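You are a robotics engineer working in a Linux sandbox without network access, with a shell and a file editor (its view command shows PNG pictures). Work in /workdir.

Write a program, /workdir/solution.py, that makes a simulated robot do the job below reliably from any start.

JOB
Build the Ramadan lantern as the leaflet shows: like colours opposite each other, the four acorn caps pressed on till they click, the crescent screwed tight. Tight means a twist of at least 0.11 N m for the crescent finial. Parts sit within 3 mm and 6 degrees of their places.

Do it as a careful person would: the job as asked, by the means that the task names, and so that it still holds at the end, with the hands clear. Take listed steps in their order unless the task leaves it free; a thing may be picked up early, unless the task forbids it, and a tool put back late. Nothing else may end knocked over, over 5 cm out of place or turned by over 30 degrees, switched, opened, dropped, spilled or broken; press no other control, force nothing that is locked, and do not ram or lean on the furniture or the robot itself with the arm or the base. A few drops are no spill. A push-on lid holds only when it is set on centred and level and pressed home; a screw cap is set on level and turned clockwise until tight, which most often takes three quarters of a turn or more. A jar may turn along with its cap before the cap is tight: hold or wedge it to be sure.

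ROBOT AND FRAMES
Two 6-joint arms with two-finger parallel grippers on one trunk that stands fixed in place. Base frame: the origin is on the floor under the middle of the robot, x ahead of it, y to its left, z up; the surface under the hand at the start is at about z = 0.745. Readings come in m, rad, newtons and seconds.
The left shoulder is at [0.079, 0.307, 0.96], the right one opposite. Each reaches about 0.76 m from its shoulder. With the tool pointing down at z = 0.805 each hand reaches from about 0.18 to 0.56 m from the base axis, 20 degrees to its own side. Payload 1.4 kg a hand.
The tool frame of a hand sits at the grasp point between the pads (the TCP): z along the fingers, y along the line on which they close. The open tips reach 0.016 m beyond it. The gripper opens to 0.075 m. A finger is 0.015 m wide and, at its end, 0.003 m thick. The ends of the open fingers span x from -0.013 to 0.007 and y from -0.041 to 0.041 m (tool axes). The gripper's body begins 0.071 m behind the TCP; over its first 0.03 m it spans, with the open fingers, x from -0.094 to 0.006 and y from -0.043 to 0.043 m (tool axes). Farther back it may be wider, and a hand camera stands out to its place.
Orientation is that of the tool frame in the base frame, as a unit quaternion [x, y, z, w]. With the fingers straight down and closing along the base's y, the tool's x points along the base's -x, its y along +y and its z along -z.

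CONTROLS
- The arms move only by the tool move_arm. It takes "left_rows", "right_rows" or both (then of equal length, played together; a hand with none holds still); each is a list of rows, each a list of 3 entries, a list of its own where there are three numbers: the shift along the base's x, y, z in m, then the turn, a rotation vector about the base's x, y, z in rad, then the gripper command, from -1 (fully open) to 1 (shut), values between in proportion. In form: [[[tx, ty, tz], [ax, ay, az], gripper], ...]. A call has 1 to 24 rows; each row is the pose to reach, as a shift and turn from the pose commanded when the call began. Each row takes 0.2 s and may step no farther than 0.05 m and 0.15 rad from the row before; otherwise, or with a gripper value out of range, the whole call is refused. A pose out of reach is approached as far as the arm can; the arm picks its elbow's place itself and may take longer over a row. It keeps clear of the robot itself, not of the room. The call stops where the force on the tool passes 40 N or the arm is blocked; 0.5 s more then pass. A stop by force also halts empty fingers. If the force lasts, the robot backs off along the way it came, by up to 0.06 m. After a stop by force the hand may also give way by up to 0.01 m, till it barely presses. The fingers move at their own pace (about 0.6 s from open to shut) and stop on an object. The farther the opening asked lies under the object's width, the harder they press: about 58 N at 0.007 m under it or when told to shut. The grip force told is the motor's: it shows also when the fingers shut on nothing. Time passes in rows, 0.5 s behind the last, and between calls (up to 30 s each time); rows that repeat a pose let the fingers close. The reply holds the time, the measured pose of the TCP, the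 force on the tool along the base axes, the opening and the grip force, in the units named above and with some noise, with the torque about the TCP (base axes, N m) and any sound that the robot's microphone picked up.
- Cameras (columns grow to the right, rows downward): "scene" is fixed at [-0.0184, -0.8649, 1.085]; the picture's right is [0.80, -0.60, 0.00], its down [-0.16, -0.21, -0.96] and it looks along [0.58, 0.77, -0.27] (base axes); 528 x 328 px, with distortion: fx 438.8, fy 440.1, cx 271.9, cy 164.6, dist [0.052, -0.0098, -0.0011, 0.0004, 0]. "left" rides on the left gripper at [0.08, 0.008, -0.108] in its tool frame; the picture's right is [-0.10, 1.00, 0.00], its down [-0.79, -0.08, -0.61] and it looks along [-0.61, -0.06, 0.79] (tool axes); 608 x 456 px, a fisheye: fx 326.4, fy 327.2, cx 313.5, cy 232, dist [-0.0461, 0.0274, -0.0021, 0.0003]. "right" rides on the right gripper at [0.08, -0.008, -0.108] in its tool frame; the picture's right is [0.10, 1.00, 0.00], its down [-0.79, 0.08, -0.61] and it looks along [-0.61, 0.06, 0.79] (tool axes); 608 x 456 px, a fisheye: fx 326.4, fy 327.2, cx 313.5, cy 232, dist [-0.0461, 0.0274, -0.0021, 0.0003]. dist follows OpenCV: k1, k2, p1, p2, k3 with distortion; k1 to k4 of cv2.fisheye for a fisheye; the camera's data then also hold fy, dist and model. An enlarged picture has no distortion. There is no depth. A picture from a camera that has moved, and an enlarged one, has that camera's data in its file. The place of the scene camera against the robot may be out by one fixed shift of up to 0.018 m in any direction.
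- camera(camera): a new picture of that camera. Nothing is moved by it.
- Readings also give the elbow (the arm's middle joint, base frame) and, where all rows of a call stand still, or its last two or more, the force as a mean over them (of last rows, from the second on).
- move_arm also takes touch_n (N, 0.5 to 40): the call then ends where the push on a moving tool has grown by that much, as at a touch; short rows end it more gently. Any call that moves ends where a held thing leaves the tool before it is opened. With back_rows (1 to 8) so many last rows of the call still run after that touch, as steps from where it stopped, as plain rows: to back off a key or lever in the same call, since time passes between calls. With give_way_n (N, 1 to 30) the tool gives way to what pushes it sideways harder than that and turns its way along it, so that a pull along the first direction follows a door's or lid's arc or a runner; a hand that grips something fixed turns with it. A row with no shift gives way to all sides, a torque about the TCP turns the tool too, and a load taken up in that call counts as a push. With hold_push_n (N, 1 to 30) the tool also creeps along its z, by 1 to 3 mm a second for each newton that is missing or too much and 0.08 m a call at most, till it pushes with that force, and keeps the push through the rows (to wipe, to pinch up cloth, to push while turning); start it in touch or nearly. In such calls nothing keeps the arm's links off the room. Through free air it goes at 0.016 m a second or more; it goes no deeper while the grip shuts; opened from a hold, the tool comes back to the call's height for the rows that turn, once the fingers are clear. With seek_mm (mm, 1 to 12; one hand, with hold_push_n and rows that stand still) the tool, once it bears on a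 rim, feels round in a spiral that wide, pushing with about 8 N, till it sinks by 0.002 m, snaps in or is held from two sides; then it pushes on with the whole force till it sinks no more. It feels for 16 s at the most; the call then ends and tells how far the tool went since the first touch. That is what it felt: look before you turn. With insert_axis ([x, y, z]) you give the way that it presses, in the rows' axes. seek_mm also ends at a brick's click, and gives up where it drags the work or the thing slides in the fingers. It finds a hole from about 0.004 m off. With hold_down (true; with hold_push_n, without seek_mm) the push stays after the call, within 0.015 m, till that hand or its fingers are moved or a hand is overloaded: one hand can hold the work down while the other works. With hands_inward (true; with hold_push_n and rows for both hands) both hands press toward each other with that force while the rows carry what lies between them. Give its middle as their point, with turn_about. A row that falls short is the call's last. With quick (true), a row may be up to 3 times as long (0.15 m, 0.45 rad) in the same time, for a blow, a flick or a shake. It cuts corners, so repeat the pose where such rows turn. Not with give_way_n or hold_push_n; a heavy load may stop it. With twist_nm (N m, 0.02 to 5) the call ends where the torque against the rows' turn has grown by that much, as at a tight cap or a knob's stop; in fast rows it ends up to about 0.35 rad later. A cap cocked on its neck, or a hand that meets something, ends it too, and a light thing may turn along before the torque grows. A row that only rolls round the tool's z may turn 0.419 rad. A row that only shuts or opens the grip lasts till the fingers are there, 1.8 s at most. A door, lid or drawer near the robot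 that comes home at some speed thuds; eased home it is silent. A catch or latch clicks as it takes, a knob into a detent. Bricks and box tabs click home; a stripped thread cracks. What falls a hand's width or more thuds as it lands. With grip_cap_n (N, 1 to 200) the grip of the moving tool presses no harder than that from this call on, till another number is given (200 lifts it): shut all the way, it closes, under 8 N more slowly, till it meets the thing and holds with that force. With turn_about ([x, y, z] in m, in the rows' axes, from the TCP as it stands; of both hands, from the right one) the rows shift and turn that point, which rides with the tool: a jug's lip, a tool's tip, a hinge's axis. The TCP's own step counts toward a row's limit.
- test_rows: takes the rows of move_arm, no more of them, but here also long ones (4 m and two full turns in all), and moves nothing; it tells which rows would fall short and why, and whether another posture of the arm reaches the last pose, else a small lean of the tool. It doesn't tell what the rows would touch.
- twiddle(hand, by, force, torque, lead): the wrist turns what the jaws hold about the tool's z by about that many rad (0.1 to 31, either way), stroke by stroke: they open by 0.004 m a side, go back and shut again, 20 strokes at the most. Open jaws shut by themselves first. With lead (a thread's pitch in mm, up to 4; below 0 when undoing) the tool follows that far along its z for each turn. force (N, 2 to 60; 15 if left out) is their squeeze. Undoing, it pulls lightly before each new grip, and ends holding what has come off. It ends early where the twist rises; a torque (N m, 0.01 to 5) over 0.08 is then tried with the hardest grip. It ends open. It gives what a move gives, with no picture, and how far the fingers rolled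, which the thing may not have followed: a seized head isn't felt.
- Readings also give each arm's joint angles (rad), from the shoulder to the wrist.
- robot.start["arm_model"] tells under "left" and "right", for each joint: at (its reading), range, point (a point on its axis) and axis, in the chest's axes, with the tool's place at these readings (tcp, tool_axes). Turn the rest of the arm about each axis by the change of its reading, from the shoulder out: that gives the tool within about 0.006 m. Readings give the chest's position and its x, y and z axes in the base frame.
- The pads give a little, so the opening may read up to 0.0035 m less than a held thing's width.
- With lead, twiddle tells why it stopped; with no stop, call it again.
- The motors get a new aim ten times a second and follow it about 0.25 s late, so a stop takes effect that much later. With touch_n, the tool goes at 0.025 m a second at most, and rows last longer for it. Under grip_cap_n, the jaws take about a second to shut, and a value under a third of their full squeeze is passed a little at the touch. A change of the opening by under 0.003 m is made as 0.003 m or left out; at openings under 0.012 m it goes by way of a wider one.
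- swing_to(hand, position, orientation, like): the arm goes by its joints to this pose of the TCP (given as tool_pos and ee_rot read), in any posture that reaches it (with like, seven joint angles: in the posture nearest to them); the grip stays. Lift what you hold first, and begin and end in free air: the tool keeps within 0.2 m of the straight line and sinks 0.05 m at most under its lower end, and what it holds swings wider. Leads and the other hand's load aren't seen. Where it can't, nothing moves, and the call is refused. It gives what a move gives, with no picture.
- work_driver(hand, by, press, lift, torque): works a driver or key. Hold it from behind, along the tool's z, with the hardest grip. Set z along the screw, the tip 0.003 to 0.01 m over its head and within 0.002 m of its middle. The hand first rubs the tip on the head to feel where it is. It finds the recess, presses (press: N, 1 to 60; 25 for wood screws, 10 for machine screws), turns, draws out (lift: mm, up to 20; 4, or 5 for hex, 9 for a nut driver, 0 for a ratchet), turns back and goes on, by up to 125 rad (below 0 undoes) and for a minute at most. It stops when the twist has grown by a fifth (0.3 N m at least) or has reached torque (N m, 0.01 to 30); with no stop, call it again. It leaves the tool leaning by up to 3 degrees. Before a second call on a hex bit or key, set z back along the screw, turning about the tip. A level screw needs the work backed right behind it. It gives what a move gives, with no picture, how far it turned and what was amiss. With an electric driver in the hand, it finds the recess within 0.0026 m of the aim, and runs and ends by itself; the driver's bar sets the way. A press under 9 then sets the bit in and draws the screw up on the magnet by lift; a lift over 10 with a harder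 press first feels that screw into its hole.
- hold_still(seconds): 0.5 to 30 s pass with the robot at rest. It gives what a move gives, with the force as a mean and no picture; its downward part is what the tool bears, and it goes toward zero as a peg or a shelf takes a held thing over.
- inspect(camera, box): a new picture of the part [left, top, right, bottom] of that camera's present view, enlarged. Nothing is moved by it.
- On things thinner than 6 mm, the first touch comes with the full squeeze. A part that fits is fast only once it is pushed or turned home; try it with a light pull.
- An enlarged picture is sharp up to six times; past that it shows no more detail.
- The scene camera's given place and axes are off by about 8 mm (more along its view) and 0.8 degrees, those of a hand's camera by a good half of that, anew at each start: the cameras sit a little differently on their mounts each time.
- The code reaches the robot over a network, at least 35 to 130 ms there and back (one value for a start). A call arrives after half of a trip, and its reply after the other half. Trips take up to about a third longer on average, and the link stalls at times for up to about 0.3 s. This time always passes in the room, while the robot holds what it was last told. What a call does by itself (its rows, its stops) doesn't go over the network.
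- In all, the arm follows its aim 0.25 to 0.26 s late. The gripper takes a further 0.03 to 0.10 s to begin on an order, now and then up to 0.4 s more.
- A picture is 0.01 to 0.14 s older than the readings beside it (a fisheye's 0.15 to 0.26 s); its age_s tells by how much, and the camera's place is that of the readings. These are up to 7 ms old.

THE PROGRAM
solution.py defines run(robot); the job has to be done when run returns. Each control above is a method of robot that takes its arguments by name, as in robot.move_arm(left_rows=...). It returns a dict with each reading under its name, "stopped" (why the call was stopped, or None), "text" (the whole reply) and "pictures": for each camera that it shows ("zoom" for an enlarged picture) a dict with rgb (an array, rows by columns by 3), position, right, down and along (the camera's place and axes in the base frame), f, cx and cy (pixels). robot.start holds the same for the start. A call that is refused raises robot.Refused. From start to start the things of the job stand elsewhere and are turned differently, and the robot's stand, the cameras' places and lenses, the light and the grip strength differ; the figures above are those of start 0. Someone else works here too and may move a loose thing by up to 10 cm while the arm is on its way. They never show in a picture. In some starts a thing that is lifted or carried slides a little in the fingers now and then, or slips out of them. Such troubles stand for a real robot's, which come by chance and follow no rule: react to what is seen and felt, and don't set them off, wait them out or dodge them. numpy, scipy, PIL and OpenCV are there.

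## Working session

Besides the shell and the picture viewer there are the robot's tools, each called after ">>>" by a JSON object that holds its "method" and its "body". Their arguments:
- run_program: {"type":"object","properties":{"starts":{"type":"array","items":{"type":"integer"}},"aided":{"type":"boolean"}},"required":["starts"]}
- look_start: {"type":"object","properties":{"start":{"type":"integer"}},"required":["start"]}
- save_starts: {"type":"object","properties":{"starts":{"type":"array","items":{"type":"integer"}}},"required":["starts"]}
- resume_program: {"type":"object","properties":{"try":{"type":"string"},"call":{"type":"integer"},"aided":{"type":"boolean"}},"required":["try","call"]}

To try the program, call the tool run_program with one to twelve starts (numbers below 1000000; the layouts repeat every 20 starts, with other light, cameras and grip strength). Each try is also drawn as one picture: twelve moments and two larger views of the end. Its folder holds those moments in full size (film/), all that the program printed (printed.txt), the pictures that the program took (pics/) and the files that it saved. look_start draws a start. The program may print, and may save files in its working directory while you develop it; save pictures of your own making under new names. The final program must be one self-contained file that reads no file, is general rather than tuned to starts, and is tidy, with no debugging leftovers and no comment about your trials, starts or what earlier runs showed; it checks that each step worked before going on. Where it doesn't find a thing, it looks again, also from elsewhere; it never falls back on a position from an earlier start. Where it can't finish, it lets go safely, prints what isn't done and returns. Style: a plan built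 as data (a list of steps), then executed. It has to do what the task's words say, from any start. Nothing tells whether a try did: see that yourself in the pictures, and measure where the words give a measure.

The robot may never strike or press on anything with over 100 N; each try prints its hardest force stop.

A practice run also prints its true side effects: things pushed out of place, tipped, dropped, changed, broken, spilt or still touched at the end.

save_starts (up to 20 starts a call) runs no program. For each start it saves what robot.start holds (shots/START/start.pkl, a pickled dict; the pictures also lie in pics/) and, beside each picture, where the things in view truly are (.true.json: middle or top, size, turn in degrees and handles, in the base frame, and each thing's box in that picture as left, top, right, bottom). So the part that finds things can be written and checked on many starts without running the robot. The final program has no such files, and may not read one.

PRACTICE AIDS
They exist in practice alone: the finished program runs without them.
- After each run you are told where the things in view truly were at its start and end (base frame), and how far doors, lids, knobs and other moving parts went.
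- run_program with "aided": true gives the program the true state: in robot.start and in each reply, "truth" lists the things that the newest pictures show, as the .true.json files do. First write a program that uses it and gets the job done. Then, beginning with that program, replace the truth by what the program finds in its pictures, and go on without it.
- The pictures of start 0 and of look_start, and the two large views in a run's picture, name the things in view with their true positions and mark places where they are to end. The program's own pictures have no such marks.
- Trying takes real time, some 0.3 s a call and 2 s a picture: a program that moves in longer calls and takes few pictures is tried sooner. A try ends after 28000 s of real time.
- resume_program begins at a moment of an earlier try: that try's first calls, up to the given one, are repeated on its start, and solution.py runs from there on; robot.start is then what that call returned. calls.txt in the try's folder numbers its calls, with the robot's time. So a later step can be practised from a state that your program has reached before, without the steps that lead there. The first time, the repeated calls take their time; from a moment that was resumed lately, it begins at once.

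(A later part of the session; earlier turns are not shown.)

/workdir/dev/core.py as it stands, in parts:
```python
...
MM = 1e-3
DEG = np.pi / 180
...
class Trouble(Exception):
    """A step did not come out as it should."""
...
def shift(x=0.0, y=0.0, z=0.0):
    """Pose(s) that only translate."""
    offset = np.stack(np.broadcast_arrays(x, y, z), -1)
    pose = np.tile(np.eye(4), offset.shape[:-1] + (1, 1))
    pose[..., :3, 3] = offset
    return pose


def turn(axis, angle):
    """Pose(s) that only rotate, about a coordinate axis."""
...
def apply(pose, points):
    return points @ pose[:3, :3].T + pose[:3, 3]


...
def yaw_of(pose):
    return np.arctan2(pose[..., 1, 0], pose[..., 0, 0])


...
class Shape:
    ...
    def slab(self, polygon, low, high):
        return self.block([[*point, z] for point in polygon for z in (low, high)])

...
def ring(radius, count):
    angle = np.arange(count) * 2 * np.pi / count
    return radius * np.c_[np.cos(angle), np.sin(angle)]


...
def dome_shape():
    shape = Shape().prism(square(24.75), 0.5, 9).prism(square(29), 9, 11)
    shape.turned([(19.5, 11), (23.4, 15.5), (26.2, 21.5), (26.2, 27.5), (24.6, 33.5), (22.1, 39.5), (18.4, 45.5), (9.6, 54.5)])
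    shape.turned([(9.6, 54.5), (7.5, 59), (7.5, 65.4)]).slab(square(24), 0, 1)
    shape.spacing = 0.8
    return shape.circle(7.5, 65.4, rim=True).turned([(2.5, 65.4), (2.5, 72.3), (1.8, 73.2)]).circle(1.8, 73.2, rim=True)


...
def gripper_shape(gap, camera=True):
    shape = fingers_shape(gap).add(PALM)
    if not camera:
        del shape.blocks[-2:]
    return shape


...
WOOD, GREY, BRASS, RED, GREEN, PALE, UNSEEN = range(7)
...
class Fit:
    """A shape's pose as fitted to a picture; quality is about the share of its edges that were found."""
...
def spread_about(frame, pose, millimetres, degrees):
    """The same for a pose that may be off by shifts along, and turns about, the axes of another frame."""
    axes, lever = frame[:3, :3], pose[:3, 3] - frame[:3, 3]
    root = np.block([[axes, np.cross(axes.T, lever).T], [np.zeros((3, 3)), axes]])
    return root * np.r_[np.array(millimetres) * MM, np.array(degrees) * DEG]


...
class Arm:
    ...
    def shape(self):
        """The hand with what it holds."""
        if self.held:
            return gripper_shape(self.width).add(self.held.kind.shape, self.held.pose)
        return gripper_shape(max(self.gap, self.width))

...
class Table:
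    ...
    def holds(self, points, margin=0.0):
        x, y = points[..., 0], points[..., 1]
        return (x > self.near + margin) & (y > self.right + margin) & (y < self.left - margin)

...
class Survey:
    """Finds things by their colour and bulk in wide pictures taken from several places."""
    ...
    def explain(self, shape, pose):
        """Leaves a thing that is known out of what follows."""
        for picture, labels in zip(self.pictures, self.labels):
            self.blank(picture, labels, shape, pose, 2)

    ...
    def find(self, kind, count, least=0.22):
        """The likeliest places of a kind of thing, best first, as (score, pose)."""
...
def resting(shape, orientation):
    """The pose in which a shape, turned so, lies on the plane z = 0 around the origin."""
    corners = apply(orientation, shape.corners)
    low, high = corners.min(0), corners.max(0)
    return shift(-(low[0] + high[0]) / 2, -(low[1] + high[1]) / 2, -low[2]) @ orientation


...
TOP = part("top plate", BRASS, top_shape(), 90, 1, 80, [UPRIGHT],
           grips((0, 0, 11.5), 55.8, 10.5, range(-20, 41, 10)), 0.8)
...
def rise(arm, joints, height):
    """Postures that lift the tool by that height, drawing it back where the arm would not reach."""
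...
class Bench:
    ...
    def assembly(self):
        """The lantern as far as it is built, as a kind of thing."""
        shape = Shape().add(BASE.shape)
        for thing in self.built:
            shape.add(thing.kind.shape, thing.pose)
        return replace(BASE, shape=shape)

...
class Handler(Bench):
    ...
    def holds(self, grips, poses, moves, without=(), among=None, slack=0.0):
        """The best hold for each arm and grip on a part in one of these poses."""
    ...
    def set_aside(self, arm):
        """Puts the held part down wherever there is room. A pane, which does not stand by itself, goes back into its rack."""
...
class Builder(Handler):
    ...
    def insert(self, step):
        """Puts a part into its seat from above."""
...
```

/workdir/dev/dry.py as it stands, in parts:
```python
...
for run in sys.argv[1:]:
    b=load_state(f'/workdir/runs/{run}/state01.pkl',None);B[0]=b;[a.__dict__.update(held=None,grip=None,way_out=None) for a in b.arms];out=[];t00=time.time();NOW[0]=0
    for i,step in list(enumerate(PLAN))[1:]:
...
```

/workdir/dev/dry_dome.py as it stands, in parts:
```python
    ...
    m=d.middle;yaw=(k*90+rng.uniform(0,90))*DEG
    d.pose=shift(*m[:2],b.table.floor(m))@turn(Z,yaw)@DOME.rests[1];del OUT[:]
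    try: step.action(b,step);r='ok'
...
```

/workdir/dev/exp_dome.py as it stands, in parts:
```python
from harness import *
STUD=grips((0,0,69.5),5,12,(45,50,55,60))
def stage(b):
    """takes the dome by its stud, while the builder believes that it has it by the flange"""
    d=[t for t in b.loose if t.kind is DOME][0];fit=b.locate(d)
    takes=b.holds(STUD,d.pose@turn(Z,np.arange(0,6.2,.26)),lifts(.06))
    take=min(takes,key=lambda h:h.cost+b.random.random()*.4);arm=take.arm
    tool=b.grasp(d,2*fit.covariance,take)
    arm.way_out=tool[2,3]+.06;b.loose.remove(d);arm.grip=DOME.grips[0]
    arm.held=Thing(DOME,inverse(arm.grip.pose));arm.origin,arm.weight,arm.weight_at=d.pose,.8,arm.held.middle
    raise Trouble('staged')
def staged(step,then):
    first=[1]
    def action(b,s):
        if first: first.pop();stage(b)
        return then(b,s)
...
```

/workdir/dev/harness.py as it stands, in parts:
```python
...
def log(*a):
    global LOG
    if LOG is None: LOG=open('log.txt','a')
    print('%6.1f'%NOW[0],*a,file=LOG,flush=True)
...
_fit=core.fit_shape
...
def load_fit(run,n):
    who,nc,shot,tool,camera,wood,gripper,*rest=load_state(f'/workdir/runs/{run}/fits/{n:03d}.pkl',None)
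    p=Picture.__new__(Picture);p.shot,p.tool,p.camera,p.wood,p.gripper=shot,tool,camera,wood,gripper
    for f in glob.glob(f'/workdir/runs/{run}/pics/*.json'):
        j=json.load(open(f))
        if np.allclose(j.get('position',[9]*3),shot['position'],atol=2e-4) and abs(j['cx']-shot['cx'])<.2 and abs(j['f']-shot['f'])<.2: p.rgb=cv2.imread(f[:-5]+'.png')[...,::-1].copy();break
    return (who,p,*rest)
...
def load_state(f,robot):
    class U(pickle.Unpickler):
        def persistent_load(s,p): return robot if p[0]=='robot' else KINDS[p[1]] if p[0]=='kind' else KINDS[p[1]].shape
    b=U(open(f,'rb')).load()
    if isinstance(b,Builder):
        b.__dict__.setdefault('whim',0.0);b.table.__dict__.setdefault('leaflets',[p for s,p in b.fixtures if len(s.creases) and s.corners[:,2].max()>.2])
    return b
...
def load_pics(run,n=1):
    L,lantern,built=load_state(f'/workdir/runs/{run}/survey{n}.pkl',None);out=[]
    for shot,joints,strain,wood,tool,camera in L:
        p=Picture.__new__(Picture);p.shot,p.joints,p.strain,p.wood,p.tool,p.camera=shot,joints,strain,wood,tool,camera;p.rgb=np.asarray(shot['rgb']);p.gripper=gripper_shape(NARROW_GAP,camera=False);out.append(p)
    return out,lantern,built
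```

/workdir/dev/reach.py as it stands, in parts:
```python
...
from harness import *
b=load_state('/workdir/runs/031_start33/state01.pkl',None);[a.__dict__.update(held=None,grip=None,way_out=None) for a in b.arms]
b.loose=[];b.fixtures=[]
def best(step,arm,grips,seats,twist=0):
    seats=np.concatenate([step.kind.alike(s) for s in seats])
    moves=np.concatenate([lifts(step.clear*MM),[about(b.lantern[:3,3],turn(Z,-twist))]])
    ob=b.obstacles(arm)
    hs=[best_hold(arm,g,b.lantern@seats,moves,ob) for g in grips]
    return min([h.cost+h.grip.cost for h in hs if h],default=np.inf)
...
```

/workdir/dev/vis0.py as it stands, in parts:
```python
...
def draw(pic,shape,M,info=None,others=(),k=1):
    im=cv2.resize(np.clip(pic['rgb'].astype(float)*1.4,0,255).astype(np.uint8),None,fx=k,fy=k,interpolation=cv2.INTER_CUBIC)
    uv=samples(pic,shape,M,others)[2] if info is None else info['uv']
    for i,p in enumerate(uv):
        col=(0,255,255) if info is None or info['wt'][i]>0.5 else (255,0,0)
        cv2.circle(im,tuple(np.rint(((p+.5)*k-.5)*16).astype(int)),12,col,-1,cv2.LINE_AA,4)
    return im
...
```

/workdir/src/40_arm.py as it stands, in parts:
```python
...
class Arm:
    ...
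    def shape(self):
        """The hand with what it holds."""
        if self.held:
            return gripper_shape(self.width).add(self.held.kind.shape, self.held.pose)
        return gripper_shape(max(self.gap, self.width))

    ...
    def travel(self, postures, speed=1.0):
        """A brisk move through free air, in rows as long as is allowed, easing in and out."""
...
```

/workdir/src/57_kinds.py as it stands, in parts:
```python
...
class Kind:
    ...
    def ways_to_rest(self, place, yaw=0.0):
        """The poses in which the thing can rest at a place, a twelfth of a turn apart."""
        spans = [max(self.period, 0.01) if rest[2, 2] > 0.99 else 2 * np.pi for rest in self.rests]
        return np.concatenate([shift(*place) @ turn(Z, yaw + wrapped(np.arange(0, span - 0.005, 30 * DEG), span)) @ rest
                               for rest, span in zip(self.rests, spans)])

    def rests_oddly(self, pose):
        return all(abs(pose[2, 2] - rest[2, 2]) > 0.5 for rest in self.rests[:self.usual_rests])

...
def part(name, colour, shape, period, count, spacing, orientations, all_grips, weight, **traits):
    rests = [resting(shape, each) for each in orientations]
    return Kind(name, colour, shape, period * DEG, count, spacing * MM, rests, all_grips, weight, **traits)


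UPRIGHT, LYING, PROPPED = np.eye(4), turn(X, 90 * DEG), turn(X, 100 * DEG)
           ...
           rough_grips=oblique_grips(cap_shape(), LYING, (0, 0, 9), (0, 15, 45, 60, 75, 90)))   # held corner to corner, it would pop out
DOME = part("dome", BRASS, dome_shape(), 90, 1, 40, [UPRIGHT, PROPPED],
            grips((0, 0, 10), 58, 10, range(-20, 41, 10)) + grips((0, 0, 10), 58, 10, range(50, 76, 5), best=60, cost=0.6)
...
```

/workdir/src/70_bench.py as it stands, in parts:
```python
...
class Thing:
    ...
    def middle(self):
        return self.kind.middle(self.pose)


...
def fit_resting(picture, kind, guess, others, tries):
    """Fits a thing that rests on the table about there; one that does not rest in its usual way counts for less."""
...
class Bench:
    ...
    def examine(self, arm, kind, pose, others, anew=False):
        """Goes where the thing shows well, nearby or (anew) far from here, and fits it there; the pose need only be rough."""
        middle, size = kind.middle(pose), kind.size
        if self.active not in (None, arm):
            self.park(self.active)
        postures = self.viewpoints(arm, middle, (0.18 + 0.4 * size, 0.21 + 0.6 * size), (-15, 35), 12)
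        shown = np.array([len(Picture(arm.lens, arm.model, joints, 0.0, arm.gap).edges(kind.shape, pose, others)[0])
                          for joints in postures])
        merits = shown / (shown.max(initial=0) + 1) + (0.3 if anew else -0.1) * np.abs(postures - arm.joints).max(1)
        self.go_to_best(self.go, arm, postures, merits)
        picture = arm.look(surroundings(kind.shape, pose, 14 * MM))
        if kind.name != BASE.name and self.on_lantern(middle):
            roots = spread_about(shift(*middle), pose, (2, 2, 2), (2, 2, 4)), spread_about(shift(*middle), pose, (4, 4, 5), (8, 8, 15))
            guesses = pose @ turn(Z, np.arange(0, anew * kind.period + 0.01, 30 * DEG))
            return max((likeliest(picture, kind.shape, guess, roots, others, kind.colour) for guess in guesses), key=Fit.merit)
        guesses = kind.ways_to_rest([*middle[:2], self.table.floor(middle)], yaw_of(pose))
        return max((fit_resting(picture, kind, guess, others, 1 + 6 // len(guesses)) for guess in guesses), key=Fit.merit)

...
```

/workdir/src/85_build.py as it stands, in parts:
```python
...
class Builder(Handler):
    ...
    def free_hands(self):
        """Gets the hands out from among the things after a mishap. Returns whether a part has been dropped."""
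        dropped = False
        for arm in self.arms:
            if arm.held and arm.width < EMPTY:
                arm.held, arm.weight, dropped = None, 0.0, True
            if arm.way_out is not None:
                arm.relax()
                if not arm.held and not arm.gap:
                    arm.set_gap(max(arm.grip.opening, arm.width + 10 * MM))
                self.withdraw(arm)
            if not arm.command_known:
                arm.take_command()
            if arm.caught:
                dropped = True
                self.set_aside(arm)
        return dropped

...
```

View /tmp/m.png

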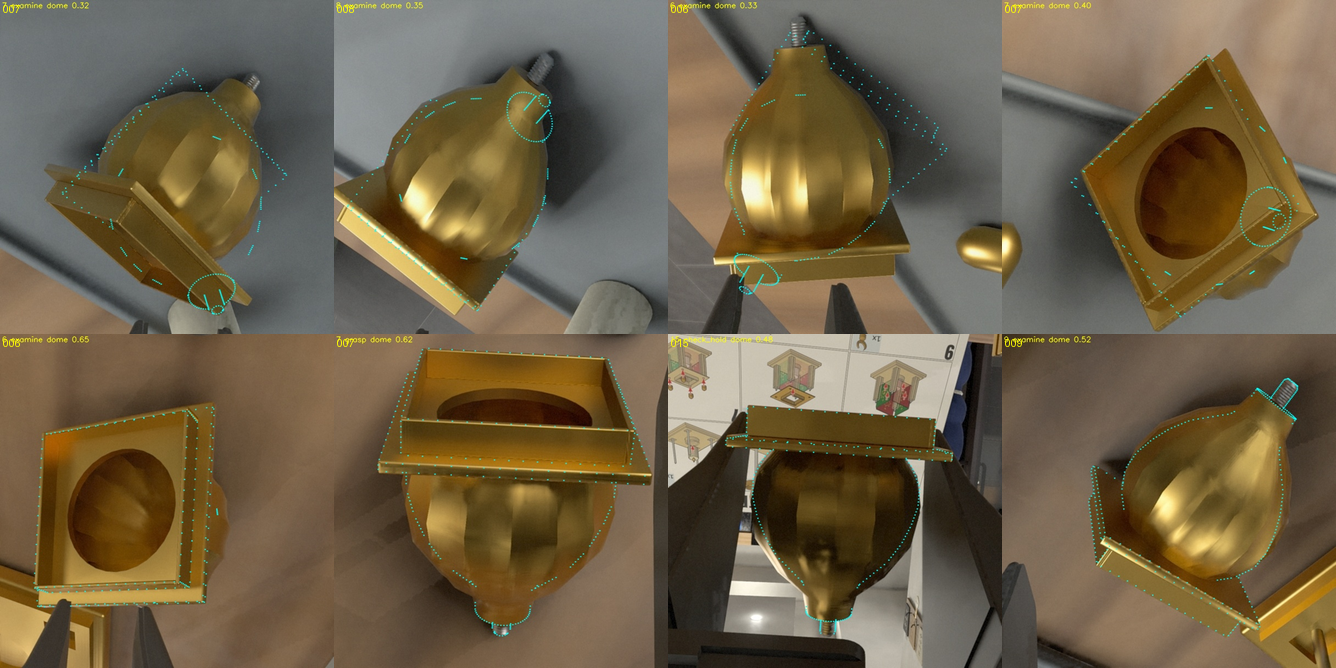

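```bash
cd /workdir && export OMP_NUM_THREADS=1 OPENBLAS_NUM_THREADS=1 && sed -n '1,/^class Hold/p' src/60_room.py; sed -n '/    def move/,/def go_to_best/p' src/70_bench.py; sed -n '/def block/,/def prism/p;/    def add/,/def corners/p' src/20_shapes.py; cat > /tmp/domefit.py <<'E'
import sys; sys.path.insert(0,'/workdir/dev')
from harness import *
import harness
os.chdir('/tmp')
ims=[]
for run,ns in (('044_start6',(7,8,10)),('044_start34',(6,7,10))):
    for n in ns:
        who,p,kind,pose,others=load_fit(run,n);m=kind.middle(pose);best=[]
        for roll,dip in ((45,31),(25,27),(-25,27)):
            rest=resting(kind.shape,turn(X,(90+dip)*DEG)@turn(Z,roll*DEG))
            for yaw in np.arange(0,360,30):
                g=shift(*m[:2],.7495)@turn(Z,yaw*DEG)@rest
                best.append((harness._fit(p,kind.shape,g,spread_about(shift(*kind.middle(g)),g,(9,9,2),(9,9,12)),others,kind.colour,2),g))
        f,g=max(best,key=lambda e:e[0].quality)
        f=harness._fit(p,kind.shape,f.pose,spread_about(shift(*kind.middle(f.pose)),f.pose,(3,3,2),(4,4,4)),others,kind.colour,3)
        u=f.pose[2,:3]
        print(run,n,'q%.2f'%f.quality,'dip %.0f roll %.0f'%(np.degrees(np.arcsin(-u[2])),np.degrees(np.arctan2(u[0],u[1]))%90),'low %.1f'%(apply(f.pose,kind.shape.corners)[:,2].min()*1e3-745),np.round((kind.middle(f.pose)-kind.middle(g))*1e3))
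        ims.append(draw(p,[(kind.shape,f.pose)],others=others))
cv2.imwrite('/tmp/m.png',cv2.resize(np.vstack([np.hstack(ims[:3]),np.hstack(ims[3:])]),None,fx=.6,fy=.6,interpolation=cv2.INTER_AREA)[...,::-1])
E
python3 /tmp/domefit.py
```

```text
# ---------------------------------------------------------------------------- keeping clear

FAR = 30 * MM
NO_PAIR = (np.inf, None, None)
WRIST_RADIUS = 48 * MM
BODY_EDGE = np.array([0.16, 0.91])   # the robot lets no hand come both nearer and lower than this
RAIL = np.array(list(itertools.product((-94, -60, -25, 6), (-43, 0, 43), (-88, -63)))) * MM
FOREARM = Shape().slab(rectangle(-110, 50, -50, 50), -50, 330)
ARM_STAND = Shape().slab(ring(70, 12), -70, 50).slab(rectangle(-60, 85, -300, 300), -220, -65)


class Obstacles:
    """What a moving hand has to keep clear of: the table top, the room beside the table, and the given bodies."""

    def __init__(self, table, bodies):
        self.table = table
        self.clouds = [apply(pose, shape.skin) for shape, pose in bodies]
        self.lows = np.array([cloud.min(0) for cloud in self.clouds]).reshape(-1, 3)
        self.highs = np.array([cloud.max(0) for cloud in self.clouds]).reshape(-1, 3)

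    def within(self, low, high):
        near = np.flatnonzero(((self.highs > low) & (self.lows < high)).all(1))
        points = np.vstack([np.zeros((0, 3))] + [self.clouds[index] for index in near])
        return points[((points > low) & (points < high)).all(1)]

    def headroom(self, body, tool):
        corners = apply(tool, body.corners)
        return (corners[:, 2] - self.table.floor(corners)).min()

    def clearance(self, body, tool):
        """The least distance, up to FAR, of a body in the tool's frame from all but the table top."""
        corners = apply(tool, body.corners)
        least = min(FAR, self.table.left + 0.015 - corners[:, 1].max(), corners[:, 1].min() - self.table.right + 0.015)
        points = apply(inverse(tool), self.within(corners.min(0) - FAR, corners.max(0) + FAR))
        for planes, ends in body.blocks if len(points) else ():
            near = points[((points > ends.min(0) - least) & (points < ends.max(0) + least)).all(1)]
            if len(near):
                least = min(least, (near @ planes[:, :3].T + planes[:, 3]).max(1).min())
        return least

    def arm_clearance(self, arm, joints):
        """The same for the wrist and the forearm, and for the hand's rail from the robot's body."""
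        elbow, pitch, wrist = arm.model.frames(joints)[2:5, :3, 3]
        centres = np.array([wrist, pitch, 0.7 * pitch + 0.3 * elbow])
        least = min(FAR + WRIST_RADIUS, self.table.left + 0.015 - centres[:, 1].max(), centres[:, 1].min() - self.table.right + 0.015)
        points = self.within(centres.min(0) - FAR - WRIST_RADIUS, centres.max(0) + FAR + WRIST_RADIUS)
        if len(points):
            least = min(least, np.linalg.norm(points[:, None] - centres, axis=2).min())
        beyond = apply(arm.nominal(joints), RAIL)[:, [X, Z]] - BODY_EDGE
        return min(least - WRIST_RADIUS, beyond.max(1).min())

    def room(self, arm, body, joints):
        """The least distance of the whole hand and forearm from anything."""
        tool = arm.model.frames(joints)[-1]
        return min(self.clearance(body, tool), self.headroom(body, tool), self.arm_clearance(arm, joints))


def rise(arm, joints, height):
    """Postures that lift the tool by that height, drawing it back where the arm would not reach."""
    tool = arm.model.tool(joints)
    inward = unit(arm.shoulder[:2, 3] - tool[:2, 3])
    heights = np.arange(0.02, height + 0.001, 0.02)
    backs = np.arange(0, 0.2, 0.01)[:, None]
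    postures = arm.model.joints(shift(backs * inward[0], backs * inward[1], heights) @ tool) if len(heights) else np.zeros((1, 0, 6))
    first = (postures[..., 2] > min(0.65, joints[2])).argmax(0)
    return np.vstack([joints, postures[first, np.arange(len(heights))].clip(JOINT_LOW + 0.02, JOINT_HIGH - 0.02)])


def find_way(arm, body, goal, obstacles):
    """Postures that lead to the goal posture, over or round whatever is in between; None if there is no way."""
    ups, downs = rise(arm, arm.goal, 0.22), rise(arm, goal, 0.22)
    ends = [obstacles.room(arm, body, joints) for joints in (arm.goal, goal)]
    random = np.random.default_rng(0)
    heights = sorted(itertools.product((0, 2, 4, 6, 8, 11), repeat=2), key=sum)
    for trial in range(len(heights) + 400):
        up, down = heights[trial] if trial < len(heights) else random.integers(0, 8, 2)
        via = np.zeros((0, 6))
        if trial >= len(heights):
            via = (ups[up] + downs[down]) / 2 + random.normal(size=(1, 6)) * min(0.6, trial / 400)
        way = np.vstack([ups[:up + 1], via.clip(JOINT_LOW + 0.1, JOINT_HIGH - 0.1), downs[down::-1]])
        if not joint_room(way[1:]).min() > -0.01:
            continue
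        lengths = np.r_[0, np.cumsum(np.linalg.norm(np.diff(way, axis=0) * [0.45, 0.45, 0.35, 0.25, 0.2, 0.12], axis=1))]
        marks = np.linspace(0, lengths[-1], int(lengths[-1] / 0.015) + 2)
        samples = np.stack([np.interp(marks, lengths, way[:, j]) for j in range(6)], 1)
        growth = 0.1 if trial < len(heights) else 0.05
        needed = np.minimum(np.minimum(ends[0] + growth * marks, ends[1] + growth * marks[::-1]) - 4 * MM, 24 * MM)
        if all(obstacles.room(arm, body, samples[i]) > needed[i] for i in random.permutation(len(marks))):
            return way[1:]
    return None


@dataclass(eq=False)
class Hold:
    def move(self, arm, pose):
        """Takes the tool to a pose through free air."""
        goal = arm.model.joints(pose)
        way = find_way(arm, arm.shape, goal, self.obstacles(arm)) if joint_room(goal) > 0 else None
        if way is None:
            raise NoWay(f"there is no free way for the {arm.name} hand")
        arm.travel(way)
        if not arm.command_known:
            arm.take_command()

    def go(self, arm, pose, gap=None):
        """The same, once the other arm has got out of the way."""
        if self.active not in (None, arm):
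            self.park(self.active)
        self.active = arm
        if gap is not None:
            arm.gap = gap
        self.move(arm, pose)

    def go_to_best(self, go, arm, postures, merits):
    def block(self, points):
        points = np.array(points, float) * MM
        hull = ConvexHull(points)
        self.blocks.append((np.unique(hull.equations.round(7), axis=0), points[hull.vertices]))
        return self

    def slab(self, polygon, low, high):
        return self.block([[*point, z] for point in polygon for z in (low, high)])

    def prism(self, polygon, low, high, convex=True):
    def add(self, other, pose=np.eye(4)):
        """Takes in another shape; its round parts have to stay upright."""
        creases = other.creases.reshape(-1, 4, 3) @ pose[:3, :3].T
        creases[:, 0] += pose[:3, 3]
        self.creases = np.vstack([self.creases, creases.reshape(-1, 12)])
        self.rounds = np.vstack([self.rounds, np.c_[apply(pose, other.rounds[:, :3]), other.rounds[:, 3:]]])
        self.blocks += [(planes @ inverse(pose), apply(pose, corners)) for planes, corners in other.blocks]
        return self

    @property
    def corners(self):
044_start6 7 q0.54 dip 34 roll 83 low 6.3 [-7.  4.  2.]
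044_start6 8 q0.64 dip 36 roll 83 low 5.7 [-5.  2.  1.]
044_start6 10 q0.59 dip 35 roll 82 low 6.2 [-5.  7.  2.]
044_start34 6 q0.56 dip 35 roll 33 low 5.9 [-3.  5.  2.]
044_start34 7 q0.64 dip 34 roll 33 low 6.3 [-8.  2.  1.]
044_start34 10 q0.60 dip 34 roll 33 low 5.3 [-8.  1.  0.]
```

View /tmp/m.png

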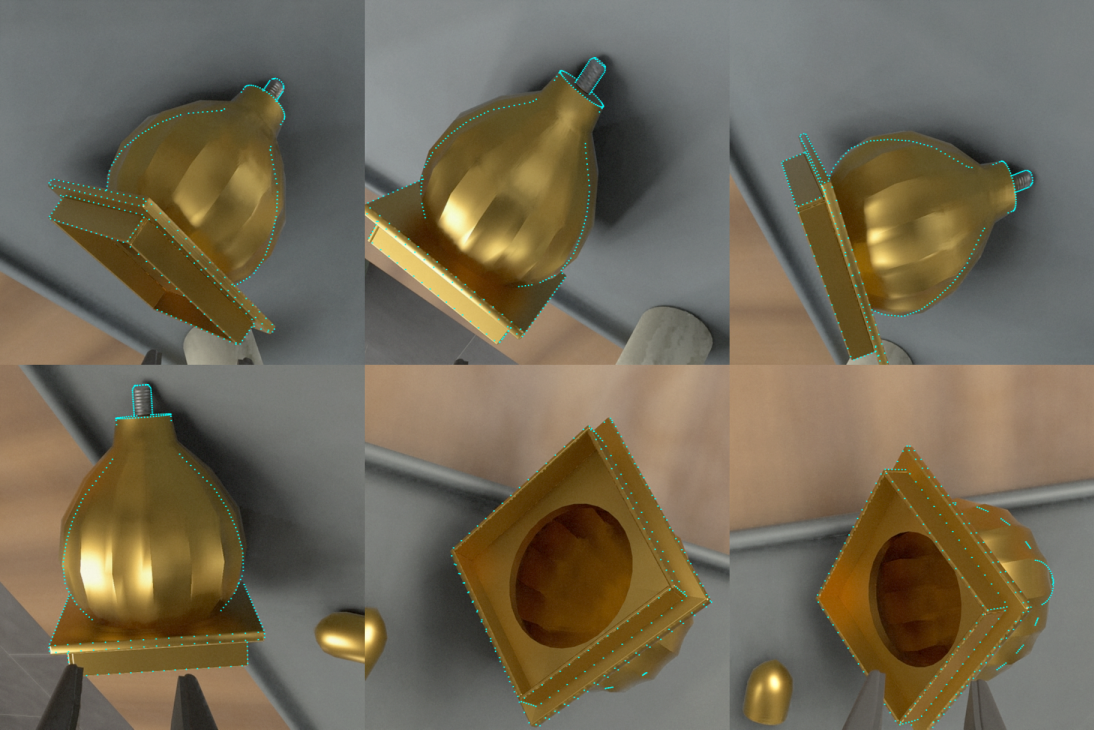

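```bash
cd /workdir && export OMP_NUM_THREADS=1 OPENBLAS_NUM_THREADS=1 && python3 - <<'E'
def sub(f,a,b):
    s=open(f).read(); assert s.count(a)==1,(f,a,s.count(a)); open(f,'w').write(s.replace(a,b))
sub('src/57_kinds.py','''DOME = part("dome", BRASS, dome_shape(), 90, 1, 40, [UPRIGHT, PROPPED],''','''NOSE_DOWN = turn(X, 125 * DEG) @ turn(Z, np.arange(0, 90, 22.5) * DEG)
DOME = part("dome", BRASS, dome_shape(), 90, 1, 40, [UPRIGHT, PROPPED, *NOSE_DOWN],''')
sub('src/70_bench.py','''        return max((fit_resting(picture, kind, guess, others, 1 + 6 // len(guesses)) for guess in guesses), key=Fit.merit)''',
'''        usual = np.array([not kind.rests_oddly(guess) for guess in guesses])
        tries = 1 + usual * (6 // usual.sum())
        return max((fit_resting(picture, kind, guess, others, count) for guess, count in zip(guesses, tries)), key=Fit.merit)''')
sub('src/40_arm.py','''        """The hand with what it holds."""
''','''        """The hand with what it holds. A part that it has caught may stick out to any side."""
        if self.caught:
            reach = self.held.kind.size / MM
            return gripper_shape(self.width).slab(ring(reach, 8), -reach, reach)
''')
sub('src/85_build.py','''                dropped = True
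                self.set_aside(arm)''','''                dropped = True
                arm.travel(rise(arm, arm.goal, arm.held.kind.size), 0.5)
                self.set_aside(arm)''')
E
python3 build.py; cat > /tmp/domefit2.py <<'E'
import sys; sys.path.insert(0,'/workdir/dev')
from harness import *
import harness,re
os.chdir('/tmp')
for run in sys.argv[1:]:
    out=[]
    for l in open(f'/workdir/runs/{run}/log.txt'):
        m=re.search(r'fit(\d+) examine dome q(\S+)',l)
        if not m: continue
        who,p,kind,pose,others=load_fit(run,int(m[1]));mid=kind.middle(pose);t0=time.process_time()
        floor=apply(pose,kind.shape.corners)[:,2].min();floor=.7495 if floor>.7475 else .745
        guesses=kind.ways_to_rest([*mid[:2],floor],yaw_of(pose))
        usual=np.array([not kind.rests_oddly(g) for g in guesses]);tries=1+usual*(6//usual.sum())
        f=max((fit_resting(p,kind,g,others,c) for g,c in zip(guesses,tries)),key=Fit.merit);u=f.pose[2,:3]
        out.append('%s>%.2f d%.0f r%.0f'%(m[2],f.quality,np.degrees(np.arcsin(-u[2])),np.degrees(np.arctan2(u[0],u[1]))%90))
    print(run,'%.1fs'%(time.process_time()-t0),' | '.join(out))
E
for s in 6 34; do python3 /tmp/domefit2.py 044_start$s & done; python3 /tmp/domefit2.py 044_start{25,36,40}; wait
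```

```text
044_start25 11.8s 0.61>0.62 d-89 r8 | 0.65>0.66 d33 r83 | 0.61>0.61 d8 r90
044_start36 11.7s 0.66>0.66 d-90 r9 | 0.68>0.83 d34 r16 | 0.52>0.52 d11 r3 | 0.60>0.60 d11 r3 | 0.52>0.52 d9 r88 | 0.72>0.71 d10 r88
044_start40 11.6s 0.68>0.68 d-90 r31 | 0.64>0.63 d-89 r64 | 0.69>0.70 d-90 r58
044_start34 12.0s 0.70>0.69 d-90 r67 | 0.33>0.50 d34 r33 | 0.40>0.57 d35 r33 | 0.31>0.47 d34 r33 | 0.41>0.53 d34 r33 | 0.35>0.53 d34 r33 | 0.33>0.44 d34 r33 | 0.28>0.46 d34 r33 | 0.32>0.54 d34 r33 | 0.28>0.55 d34 r33 | 0.32>0.47 d35 r33 | 0.33>0.56 d34 r33 | 0.32>0.47 d34 r33 | 0.33>0.49 d34 r33 | 0.40>0.55 d36 r33 | 0.31>0.47 d35 r34 | 0.29>0.47 d33 r33 | 0.32>0.49 d35 r33 | 0.34>0.57 d35 r33
044_start6 11.1s 0.55>0.56 d-90 r9 | 0.62>0.62 d-89 r36 | 0.32>0.48 d34 r83 | 0.35>0.57 d36 r83 | 0.28>0.52 d35 r82 | 0.34>0.55 d35 r83 | 0.35>0.51 d34 r84 | 0.31>0.46 d35 r83 | 0.31>0.58 d35 r83 | 0.35>0.60 d33 r82 | 0.33>0.50 d34 r84 | 0.29>0.57 d36 r84 | 0.27>0.54 d35 r83 | 0.33>0.55 d36 r84 | 0.31>0.54 d34 r83 | 0.29>0.55 d35 r83 | 0.37>0.53 d35 r83 | 0.31>0.59 d36 r84 | 0.33>0.51 d35 r83 | 0.27>0.60 d35 r83
```

```bash
cd /workdir && export OMP_NUM_THREADS=1 OPENBLAS_NUM_THREADS=1 && cat > /tmp/surv.py <<'E'
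import sys; sys.path.insert(0,'/workdir/dev')
from harness import *
import harness
os.chdir('/tmp')
for run in sys.argv[1:]:
    b=load_state(f'/workdir/runs/{run}/state01.pkl',None)
    for f in sorted(glob.glob(f'/workdir/runs/{run}/survey*.pkl'))[:3]:
        n=int(os.path.basename(f)[6:-4]);pics,lantern,built=load_pics(run,n)
        if any(t.kind is DOME for t in built): continue
        s=Survey(pics,b.table);b.lantern,b.built=lantern,built;s.explain(b.assembly().shape,lantern)
        if not any(t.kind is TOP for t in built):
            for _,p in s.find(TOP,1): s.explain(TOP.shape,p)
        t0=time.process_time();new=s.find(DOME,1);t1=time.process_time()
        old=s.find(replace(DOME,rests=DOME.rests[:1]),1)
        print(run,n,'%.1fs'%(t1-t0),[('%.2f'%x[0][0],np.round(DOME.middle(x[0][1])[:2],3).tolist(),round(x[0][1][2,2],1)) for x in (old,new) if x],flush=True)
E
python3 /tmp/surv.py 031_start{23,25,30,31} > /tmp/s1 2>&1 & python3 /tmp/surv.py 031_start{33,34,35,36} > /tmp/s2 2>&1 & python3 /tmp/surv.py 031_start{37,38,39,40} > /tmp/s3 2>&1 &
sed -e 's/@DOME.rests\[1\]/@resting(DOME.shape,turn(X,125*DEG)@turn(Z,(15+k*15)*DEG))/' dev/dry_dome.py > dev/dry_dome2.py; python3 dev/dry_dome2.py 031_start25 031_start34 031_start36 | sed -E "s/031_start//; s/'//g; s/ room [0-9.]+//g"; wait; cat /tmp/s1 /tmp/s2 /tmp/s3 | sed 's/np.float64//g'
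```

```text
25 [ 0.37 -0.02] 26 [ 0.52 -0.4 ] yaw 57 ok cpu 5 [grasp right tilt 4 head -41 cost 1.47, tilt 30 head -60, grasp right tilt -35 head -60 cost 0.72, tilt 65 head 26]
25 [ 0.37 -0.02] 26 [ 0.52 -0.4 ] yaw 114 the dome cannot be got at cpu 2 []
25 [ 0.37 -0.02] 26 [ 0.52 -0.4 ] yaw 184 ok cpu 5 [grasp right tilt 35 head -56 cost 2.65, tilt -0 head 90, grasp right tilt -40 head -90 cost 0.69, tilt 60 head 26]
25 [ 0.37 -0.02] 26 [ 0.52 -0.4 ] yaw 271 ok cpu 5 [grasp right tilt 29 head 20 cost 2.35, tilt -0 head 90, grasp right tilt -40 head -90 cost 0.69, tilt 60 head 26]
34 [0.37 0.04] 1 [ 0.46 -0.25] yaw 73 ok cpu 5 [grasp right tilt 4 head -26 cost 1.40, tilt 30 head -30, grasp right tilt -35 head -30 cost 0.70, tilt 65 head 91]
34 [0.37 0.04] 1 [ 0.46 -0.25] yaw 172 ok cpu 4 [grasp right tilt 44 head -53 cost 3.56, tilt 0 head 90, grasp right tilt -35 head -90 cost 0.66, tilt 65 head 91]
34 [0.37 0.04] 1 [ 0.46 -0.25] yaw 235 ok cpu 5 [grasp right tilt 35 head -6 cost 2.69, tilt 0 head 90, grasp right tilt -35 head -90 cost 0.66, tilt 65 head 91]
34 [0.37 0.04] 1 [ 0.46 -0.25] yaw 336 ok cpu 5 [grasp right tilt 49 head 84 cost 2.87, tilt 20 head 90, grasp right tilt -35 head -90 cost 0.66, tilt 65 head 91]
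36 [0.37 0.03] -19 [ 0.38 -0.34] yaw 49 ok cpu 6 [grasp right tilt 4 head -50 cost 1.38, tilt 30 head -30, grasp right tilt -35 head -30 cost 0.67, tilt 65 head 71]
36 [0.37 0.03] -19 [ 0.38 -0.34] yaw 174 ok cpu 6 [grasp right tilt 29 head -114 cost 2.52, tilt -0 head -30, grasp right tilt -35 head 150 cost 0.78, tilt 65 head 71]
36 [0.37 0.03] -19 [ 0.38 -0.34] yaw 253 ok cpu 6 [grasp right tilt 35 head -46 cost 2.78, tilt -0 head -30, grasp right tilt -35 head 150 cost 0.78, tilt 65 head 71]
36 [0.37 0.03] -19 [ 0.38 -0.34] yaw 270 ok cpu 5 [grasp right tilt 29 head 19 cost 2.25, tilt -0 head -30, grasp right tilt -35 head 150 cost 0.78, tilt 65 head 71]
031_start23 1 6.0s [('0.98', [0.465, -0.459], (1.0)), ('0.98', [0.465, -0.459], (1.0))]
031_start23 2 5.7s [('1.02', [0.465, -0.459], (1.0)), ('1.02', [0.465, -0.459], (1.0))]
031_start25 1 5.8s [('1.02', [0.523, -0.403], (1.0)), ('1.02', [0.523, -0.403], (1.0))]
031_start25 2 5.2s [('1.01', [0.523, -0.403], (1.0)), ('1.01', [0.523, -0.403], (1.0))]
031_start25 3 5.2s [('1.00', [0.523, -0.403], (1.0)), ('1.00', [0.523, -0.403], (1.0))]
031_start30 1 5.4s [('1.02', [0.565, -0.299], (1.0)), ('1.02', [0.565, -0.299], (1.0))]
031_start30 2 5.7s [('1.01', [0.565, -0.299], (1.0)), ('1.01', [0.565, -0.299], (1.0))]
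031_start31 1 5.4s [('0.98', [0.597, -0.255], (1.0)), ('0.98', [0.597, -0.255], (1.0))]
031_start31 2 4.7s [('0.97', [0.597, -0.255], (1.0)), ('0.97', [0.597, -0.255], (1.0))]
031_start31 3 6.0s [('0.99', [0.597, -0.255], (1.0)), ('0.99', [0.597, -0.255], (1.0))]
031_start33 1 6.0s [('1.04', [0.469, -0.195], (1.0)), ('1.04', [0.469, -0.195], (1.0))]
031_start34 1 5.9s [('1.05', [0.459, -0.247], (1.0)), ('1.05', [0.459, -0.247], (1.0))]
031_start35 1 5.7s [('1.08', [0.503, -0.307], (1.0)), ('1.08', [0.503, -0.307], (1.0))]
031_start35 2 5.3s [('1.07', [0.503, -0.307], (1.0)), ('1.07', [0.503, -0.307], (1.0))]
031_start35 3 5.1s [('1.04', [0.503, -0.309], (1.0)), ('1.04', [0.503, -0.309], (1.0))]
031_start36 1 5.3s [('1.04', [0.375, -0.335], (1.0)), ('1.04', [0.375, -0.335], (1.0))]
031_start36 2 5.0s [('1.04', [0.375, -0.335], (1.0)), ('1.04', [0.375, -0.335], (1.0))]
031_start37 1 6.0s [('1.06', [0.493, -0.243], (1.0)), ('1.06', [0.493, -0.243], (1.0))]
031_start37 2 6.1s [('1.09', [0.493, -0.243], (1.0)), ('1.09', [0.493, -0.243], (1.0))]
031_start37 3 5.3s [('1.06', [0.493, -0.243], (1.0)), ('1.06', [0.493, -0.243], (1.0))]
031_start38 1 5.7s [('1.05', [0.497, -0.425], (1.0)), ('1.05', [0.497, -0.425], (1.0))]
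031_start38 2 5.2s [('1.04', [0.481, -0.341], (1.0)), ('1.04', [0.481, -0.341], (1.0))]
031_start39 1 5.6s [('1.03', [0.523, -0.221], (1.0)), ('1.03', [0.523, -0.221], (1.0))]
031_start39 2 5.2s [('1.01', [0.523, -0.221], (1.0)), ('1.01', [0.523, -0.221], (1.0))]
031_start39 3 4.5s [('0.99', [0.521, -0.221], (1.0)), ('0.99', [0.521, -0.221], (1.0))]
031_start40 1 5.5s [('1.00', [0.533, -0.489], (1.0)), ('1.00', [0.533, -0.489], (1.0))]
```

```bash
cd /workdir && export OMP_NUM_THREADS=1 OPENBLAS_NUM_THREADS=1 && python3 - <<'E'
s=open('dev/exp_dome.py').read()
s=s.replace("    raise Trouble('staged')\n","")
s=s.replace("if first: first.pop();stage(b)","if first: stage(b);first.pop();raise Trouble('staged')")
s=s.replace("(0,0,69.5),5,12,(45,50,55,60)","(0,0,70.5),5,12,(45,50,55,60)")
open('dev/exp_dome.py','w').write(s)
E
cat > solution.py <<'E'
import sys; sys.path.insert(0,'/workdir/dev')
from exp_dome import full as run
E
python3 -c "import solution"; python3 dev/dry.py 031_start36 | cut -c1-300; df -h /workdir | tail -1
```

```text
 > drag left [0.436 0.076] 176 -> [0.352 0.018] [166. 165. 168.]
 > clasp base left tilt 0 head -139 cost 0.71 yaw 180 z 0.0
1 draw the base within reach 1.1s 35
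 > grasp candle holder right at [ 0.283 -0.139  0.759] tilt 20 head 60 cost 0.56
 > carry tilt 20 head 31 room 0.48
2 set the candle holder into the base 2.3s 75
 > grasp candle right at [ 0.371 -0.275  0.781] tilt 10 head -15 cost 0.53
 > carry tilt 10 head 31 room 0.30
3 stand the candle in the holder 1.4s 116
 > grasp pillar left at [0.367 0.249 0.797] tilt 20 head -21 cost 0.53
 > carry tilt 20 head -14 room 0.38
4 slide pillar 1 over its rod 0.9s 158
 > grasp pillar left at [0.431 0.249 0.797] tilt 20 head -10 cost 0.54
 > carry tilt 20 head -14 room 0.24
5 slide pillar 2 over its rod 0.7s 199
 > grasp pillar left at [0.301 0.251 0.797] tilt 10 head 69 cost 0.55
 > carry tilt 10 head -14 room 0.32
6 slide pillar 3 over its rod 0.6s 241
 > grasp pillar left at [0.495 0.247 0.797] tilt 10 head 34 cost 0.61
 > carry tilt 10 head -14 room 0.23
7 slide pillar 4 over its rod 0.5s 281
 > grasp red pane left at [0.343 0.449 0.794] tilt 20 head 85 cost 0.52
 > carry tilt 20 head -104 room 0.20
8 slide a red pane into the grooves 0.8s 331
 > grasp red pane left at [0.463 0.343 0.794] tilt 15 head 85 cost 0.55
 > carry tilt 15 head -104 room 0.32
9 slide a red pane into the grooves 1.3s 385
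 > grasp green pane left at [0.339 0.345 0.794] tilt 15 head 90 cost 0.53
 > carry tilt 15 head -14 room 0.30
10 slide a green pane into the grooves 0.6s 434
 > grasp green pane left at [0.465 0.449 0.794] tilt 15 head 85 cost 0.57
 > carry tilt 15 head -14 room 0.41
11 slide a green pane into the grooves 0.5s 483
 > grasp top plate right at [ 0.412 -0.148  0.758] tilt 0 head 3 cost 0.84
 > carry tilt -0 head -14 room 0.25
12 lay the top plate over the rods 0.6s 518
 > grasp acorn cap right at [ 0.475 -0.317  0.757] tilt -15 head -118 cost 0.84
 > carry tilt 75 head 61 room 0.42
 > grasp acorn cap left at [ 0.381 -0.03   0.861] tilt 10 head -33 cost 1.72
 > carry tilt 10 head -14 room 0.36
 > on pin [-0.0, -0.1, -3.3, -0.0, -0.0, -0.0]
 > clasp acorn cap left tilt 0 head 61 cost 0.73 yaw 75 z 111.5
13 press acorn cap 1 onto its rod 9.2s 612
 > grasp acorn cap right at [ 0.461 -0.263  0.757] tilt -15 head 2 cost 0.85
 > carry tilt 75 head 61 room 0.42
 > on pin [-0.1, 0.3, -3.0, 0.0, -0.1, 75.1]
 > clasp acorn cap right tilt 0 head -59 cost 0.69 yaw -45 z 111.5
14 press acorn cap 2 onto its rod 2.7s 671
 > grasp acorn cap right at [ 0.515 -0.347  0.757] tilt 5 head -21 cost 1.00
 > put_down [ 0.352 -0.145  0.757]
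 > carry tilt 5 head -30 room 0.70
 > grasp acorn cap right at [ 0.36  -0.15   0.757] tilt -20 head -30 cost 0.58
 > carry tilt 70 head 61 room 0.28
 > grasp acorn cap left at [ 0.304 -0.011  0.861] tilt -0 head -154 cost 1.18
 > carry tilt -0 head -59 room 0.35
 > on pin [-0.1, 0.1, -3.4, 0.0, 0.0, -45.0]
 > clasp acorn cap left tilt 0 head -59 cost 0.69 yaw -45 z 111.5
15 press acorn cap 3 onto its rod 8.3s 798
 > grasp acorn cap right at [ 0.515 -0.301  0.757] tilt 10 head 16 cost 1.45
 > put_down [ 0.368 -0.155  0.757]
 > carry tilt 10 head -30 room 0.72
 > grasp acorn cap right at [ 0.36  -0.15   0.757] tilt -20 head 150 cost 0.69
 > carry tilt 70 head 61 room 0.28
 > on pin [-0.1, 0.3, -3.1, 0.1, -0.1, 75.1]
 > clasp acorn cap right tilt 0 head 31 cost 0.69 yaw 45 z 111.5
16 press acorn cap 4 onto its rod 3.9s 895
 > grasp dome right at [ 0.375 -0.335  0.787] tilt 20 head -0 cost 0.82
 > carry tilt 20 head 76 room 0.46
17 set the dome into the collar 0.9s 931
 > grasp crescent right at [ 0.32  -0.259  0.756] tilt 30 head 8 cost 1.11
 > carry tilt -70 head 166 room 0.35
 > on pin [-0.0, -0.0, 1.7, 0.0, 0.0, 82.0]
 > clasp crescent right tilt 40 head 68 cost 0.62 yaw 82 z 180.6
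 > clasp crescent left tilt 30 head -20 cost 0.65 yaw -6 z 180.5
 > clasp crescent right tilt 30 head 72 cost 0.63 yaw 85 z 180.3
 > clasp crescent left tilt 30 head -17 cost 0.60 yaw -3 z 180.1
 > clasp crescent right tilt 30 head 75 cost 0.58 yaw 89 z 179.9
 > clasp crescent left tilt 40 head -13 cost 1.06 yaw 0 z 179.7
18 screw the crescent onto the dome 1.7s 1180
031_start36 [0.352 0.019] cpu 38 sim 1180 []
/dev/vda        252G  8.5G   73G  11% /
```

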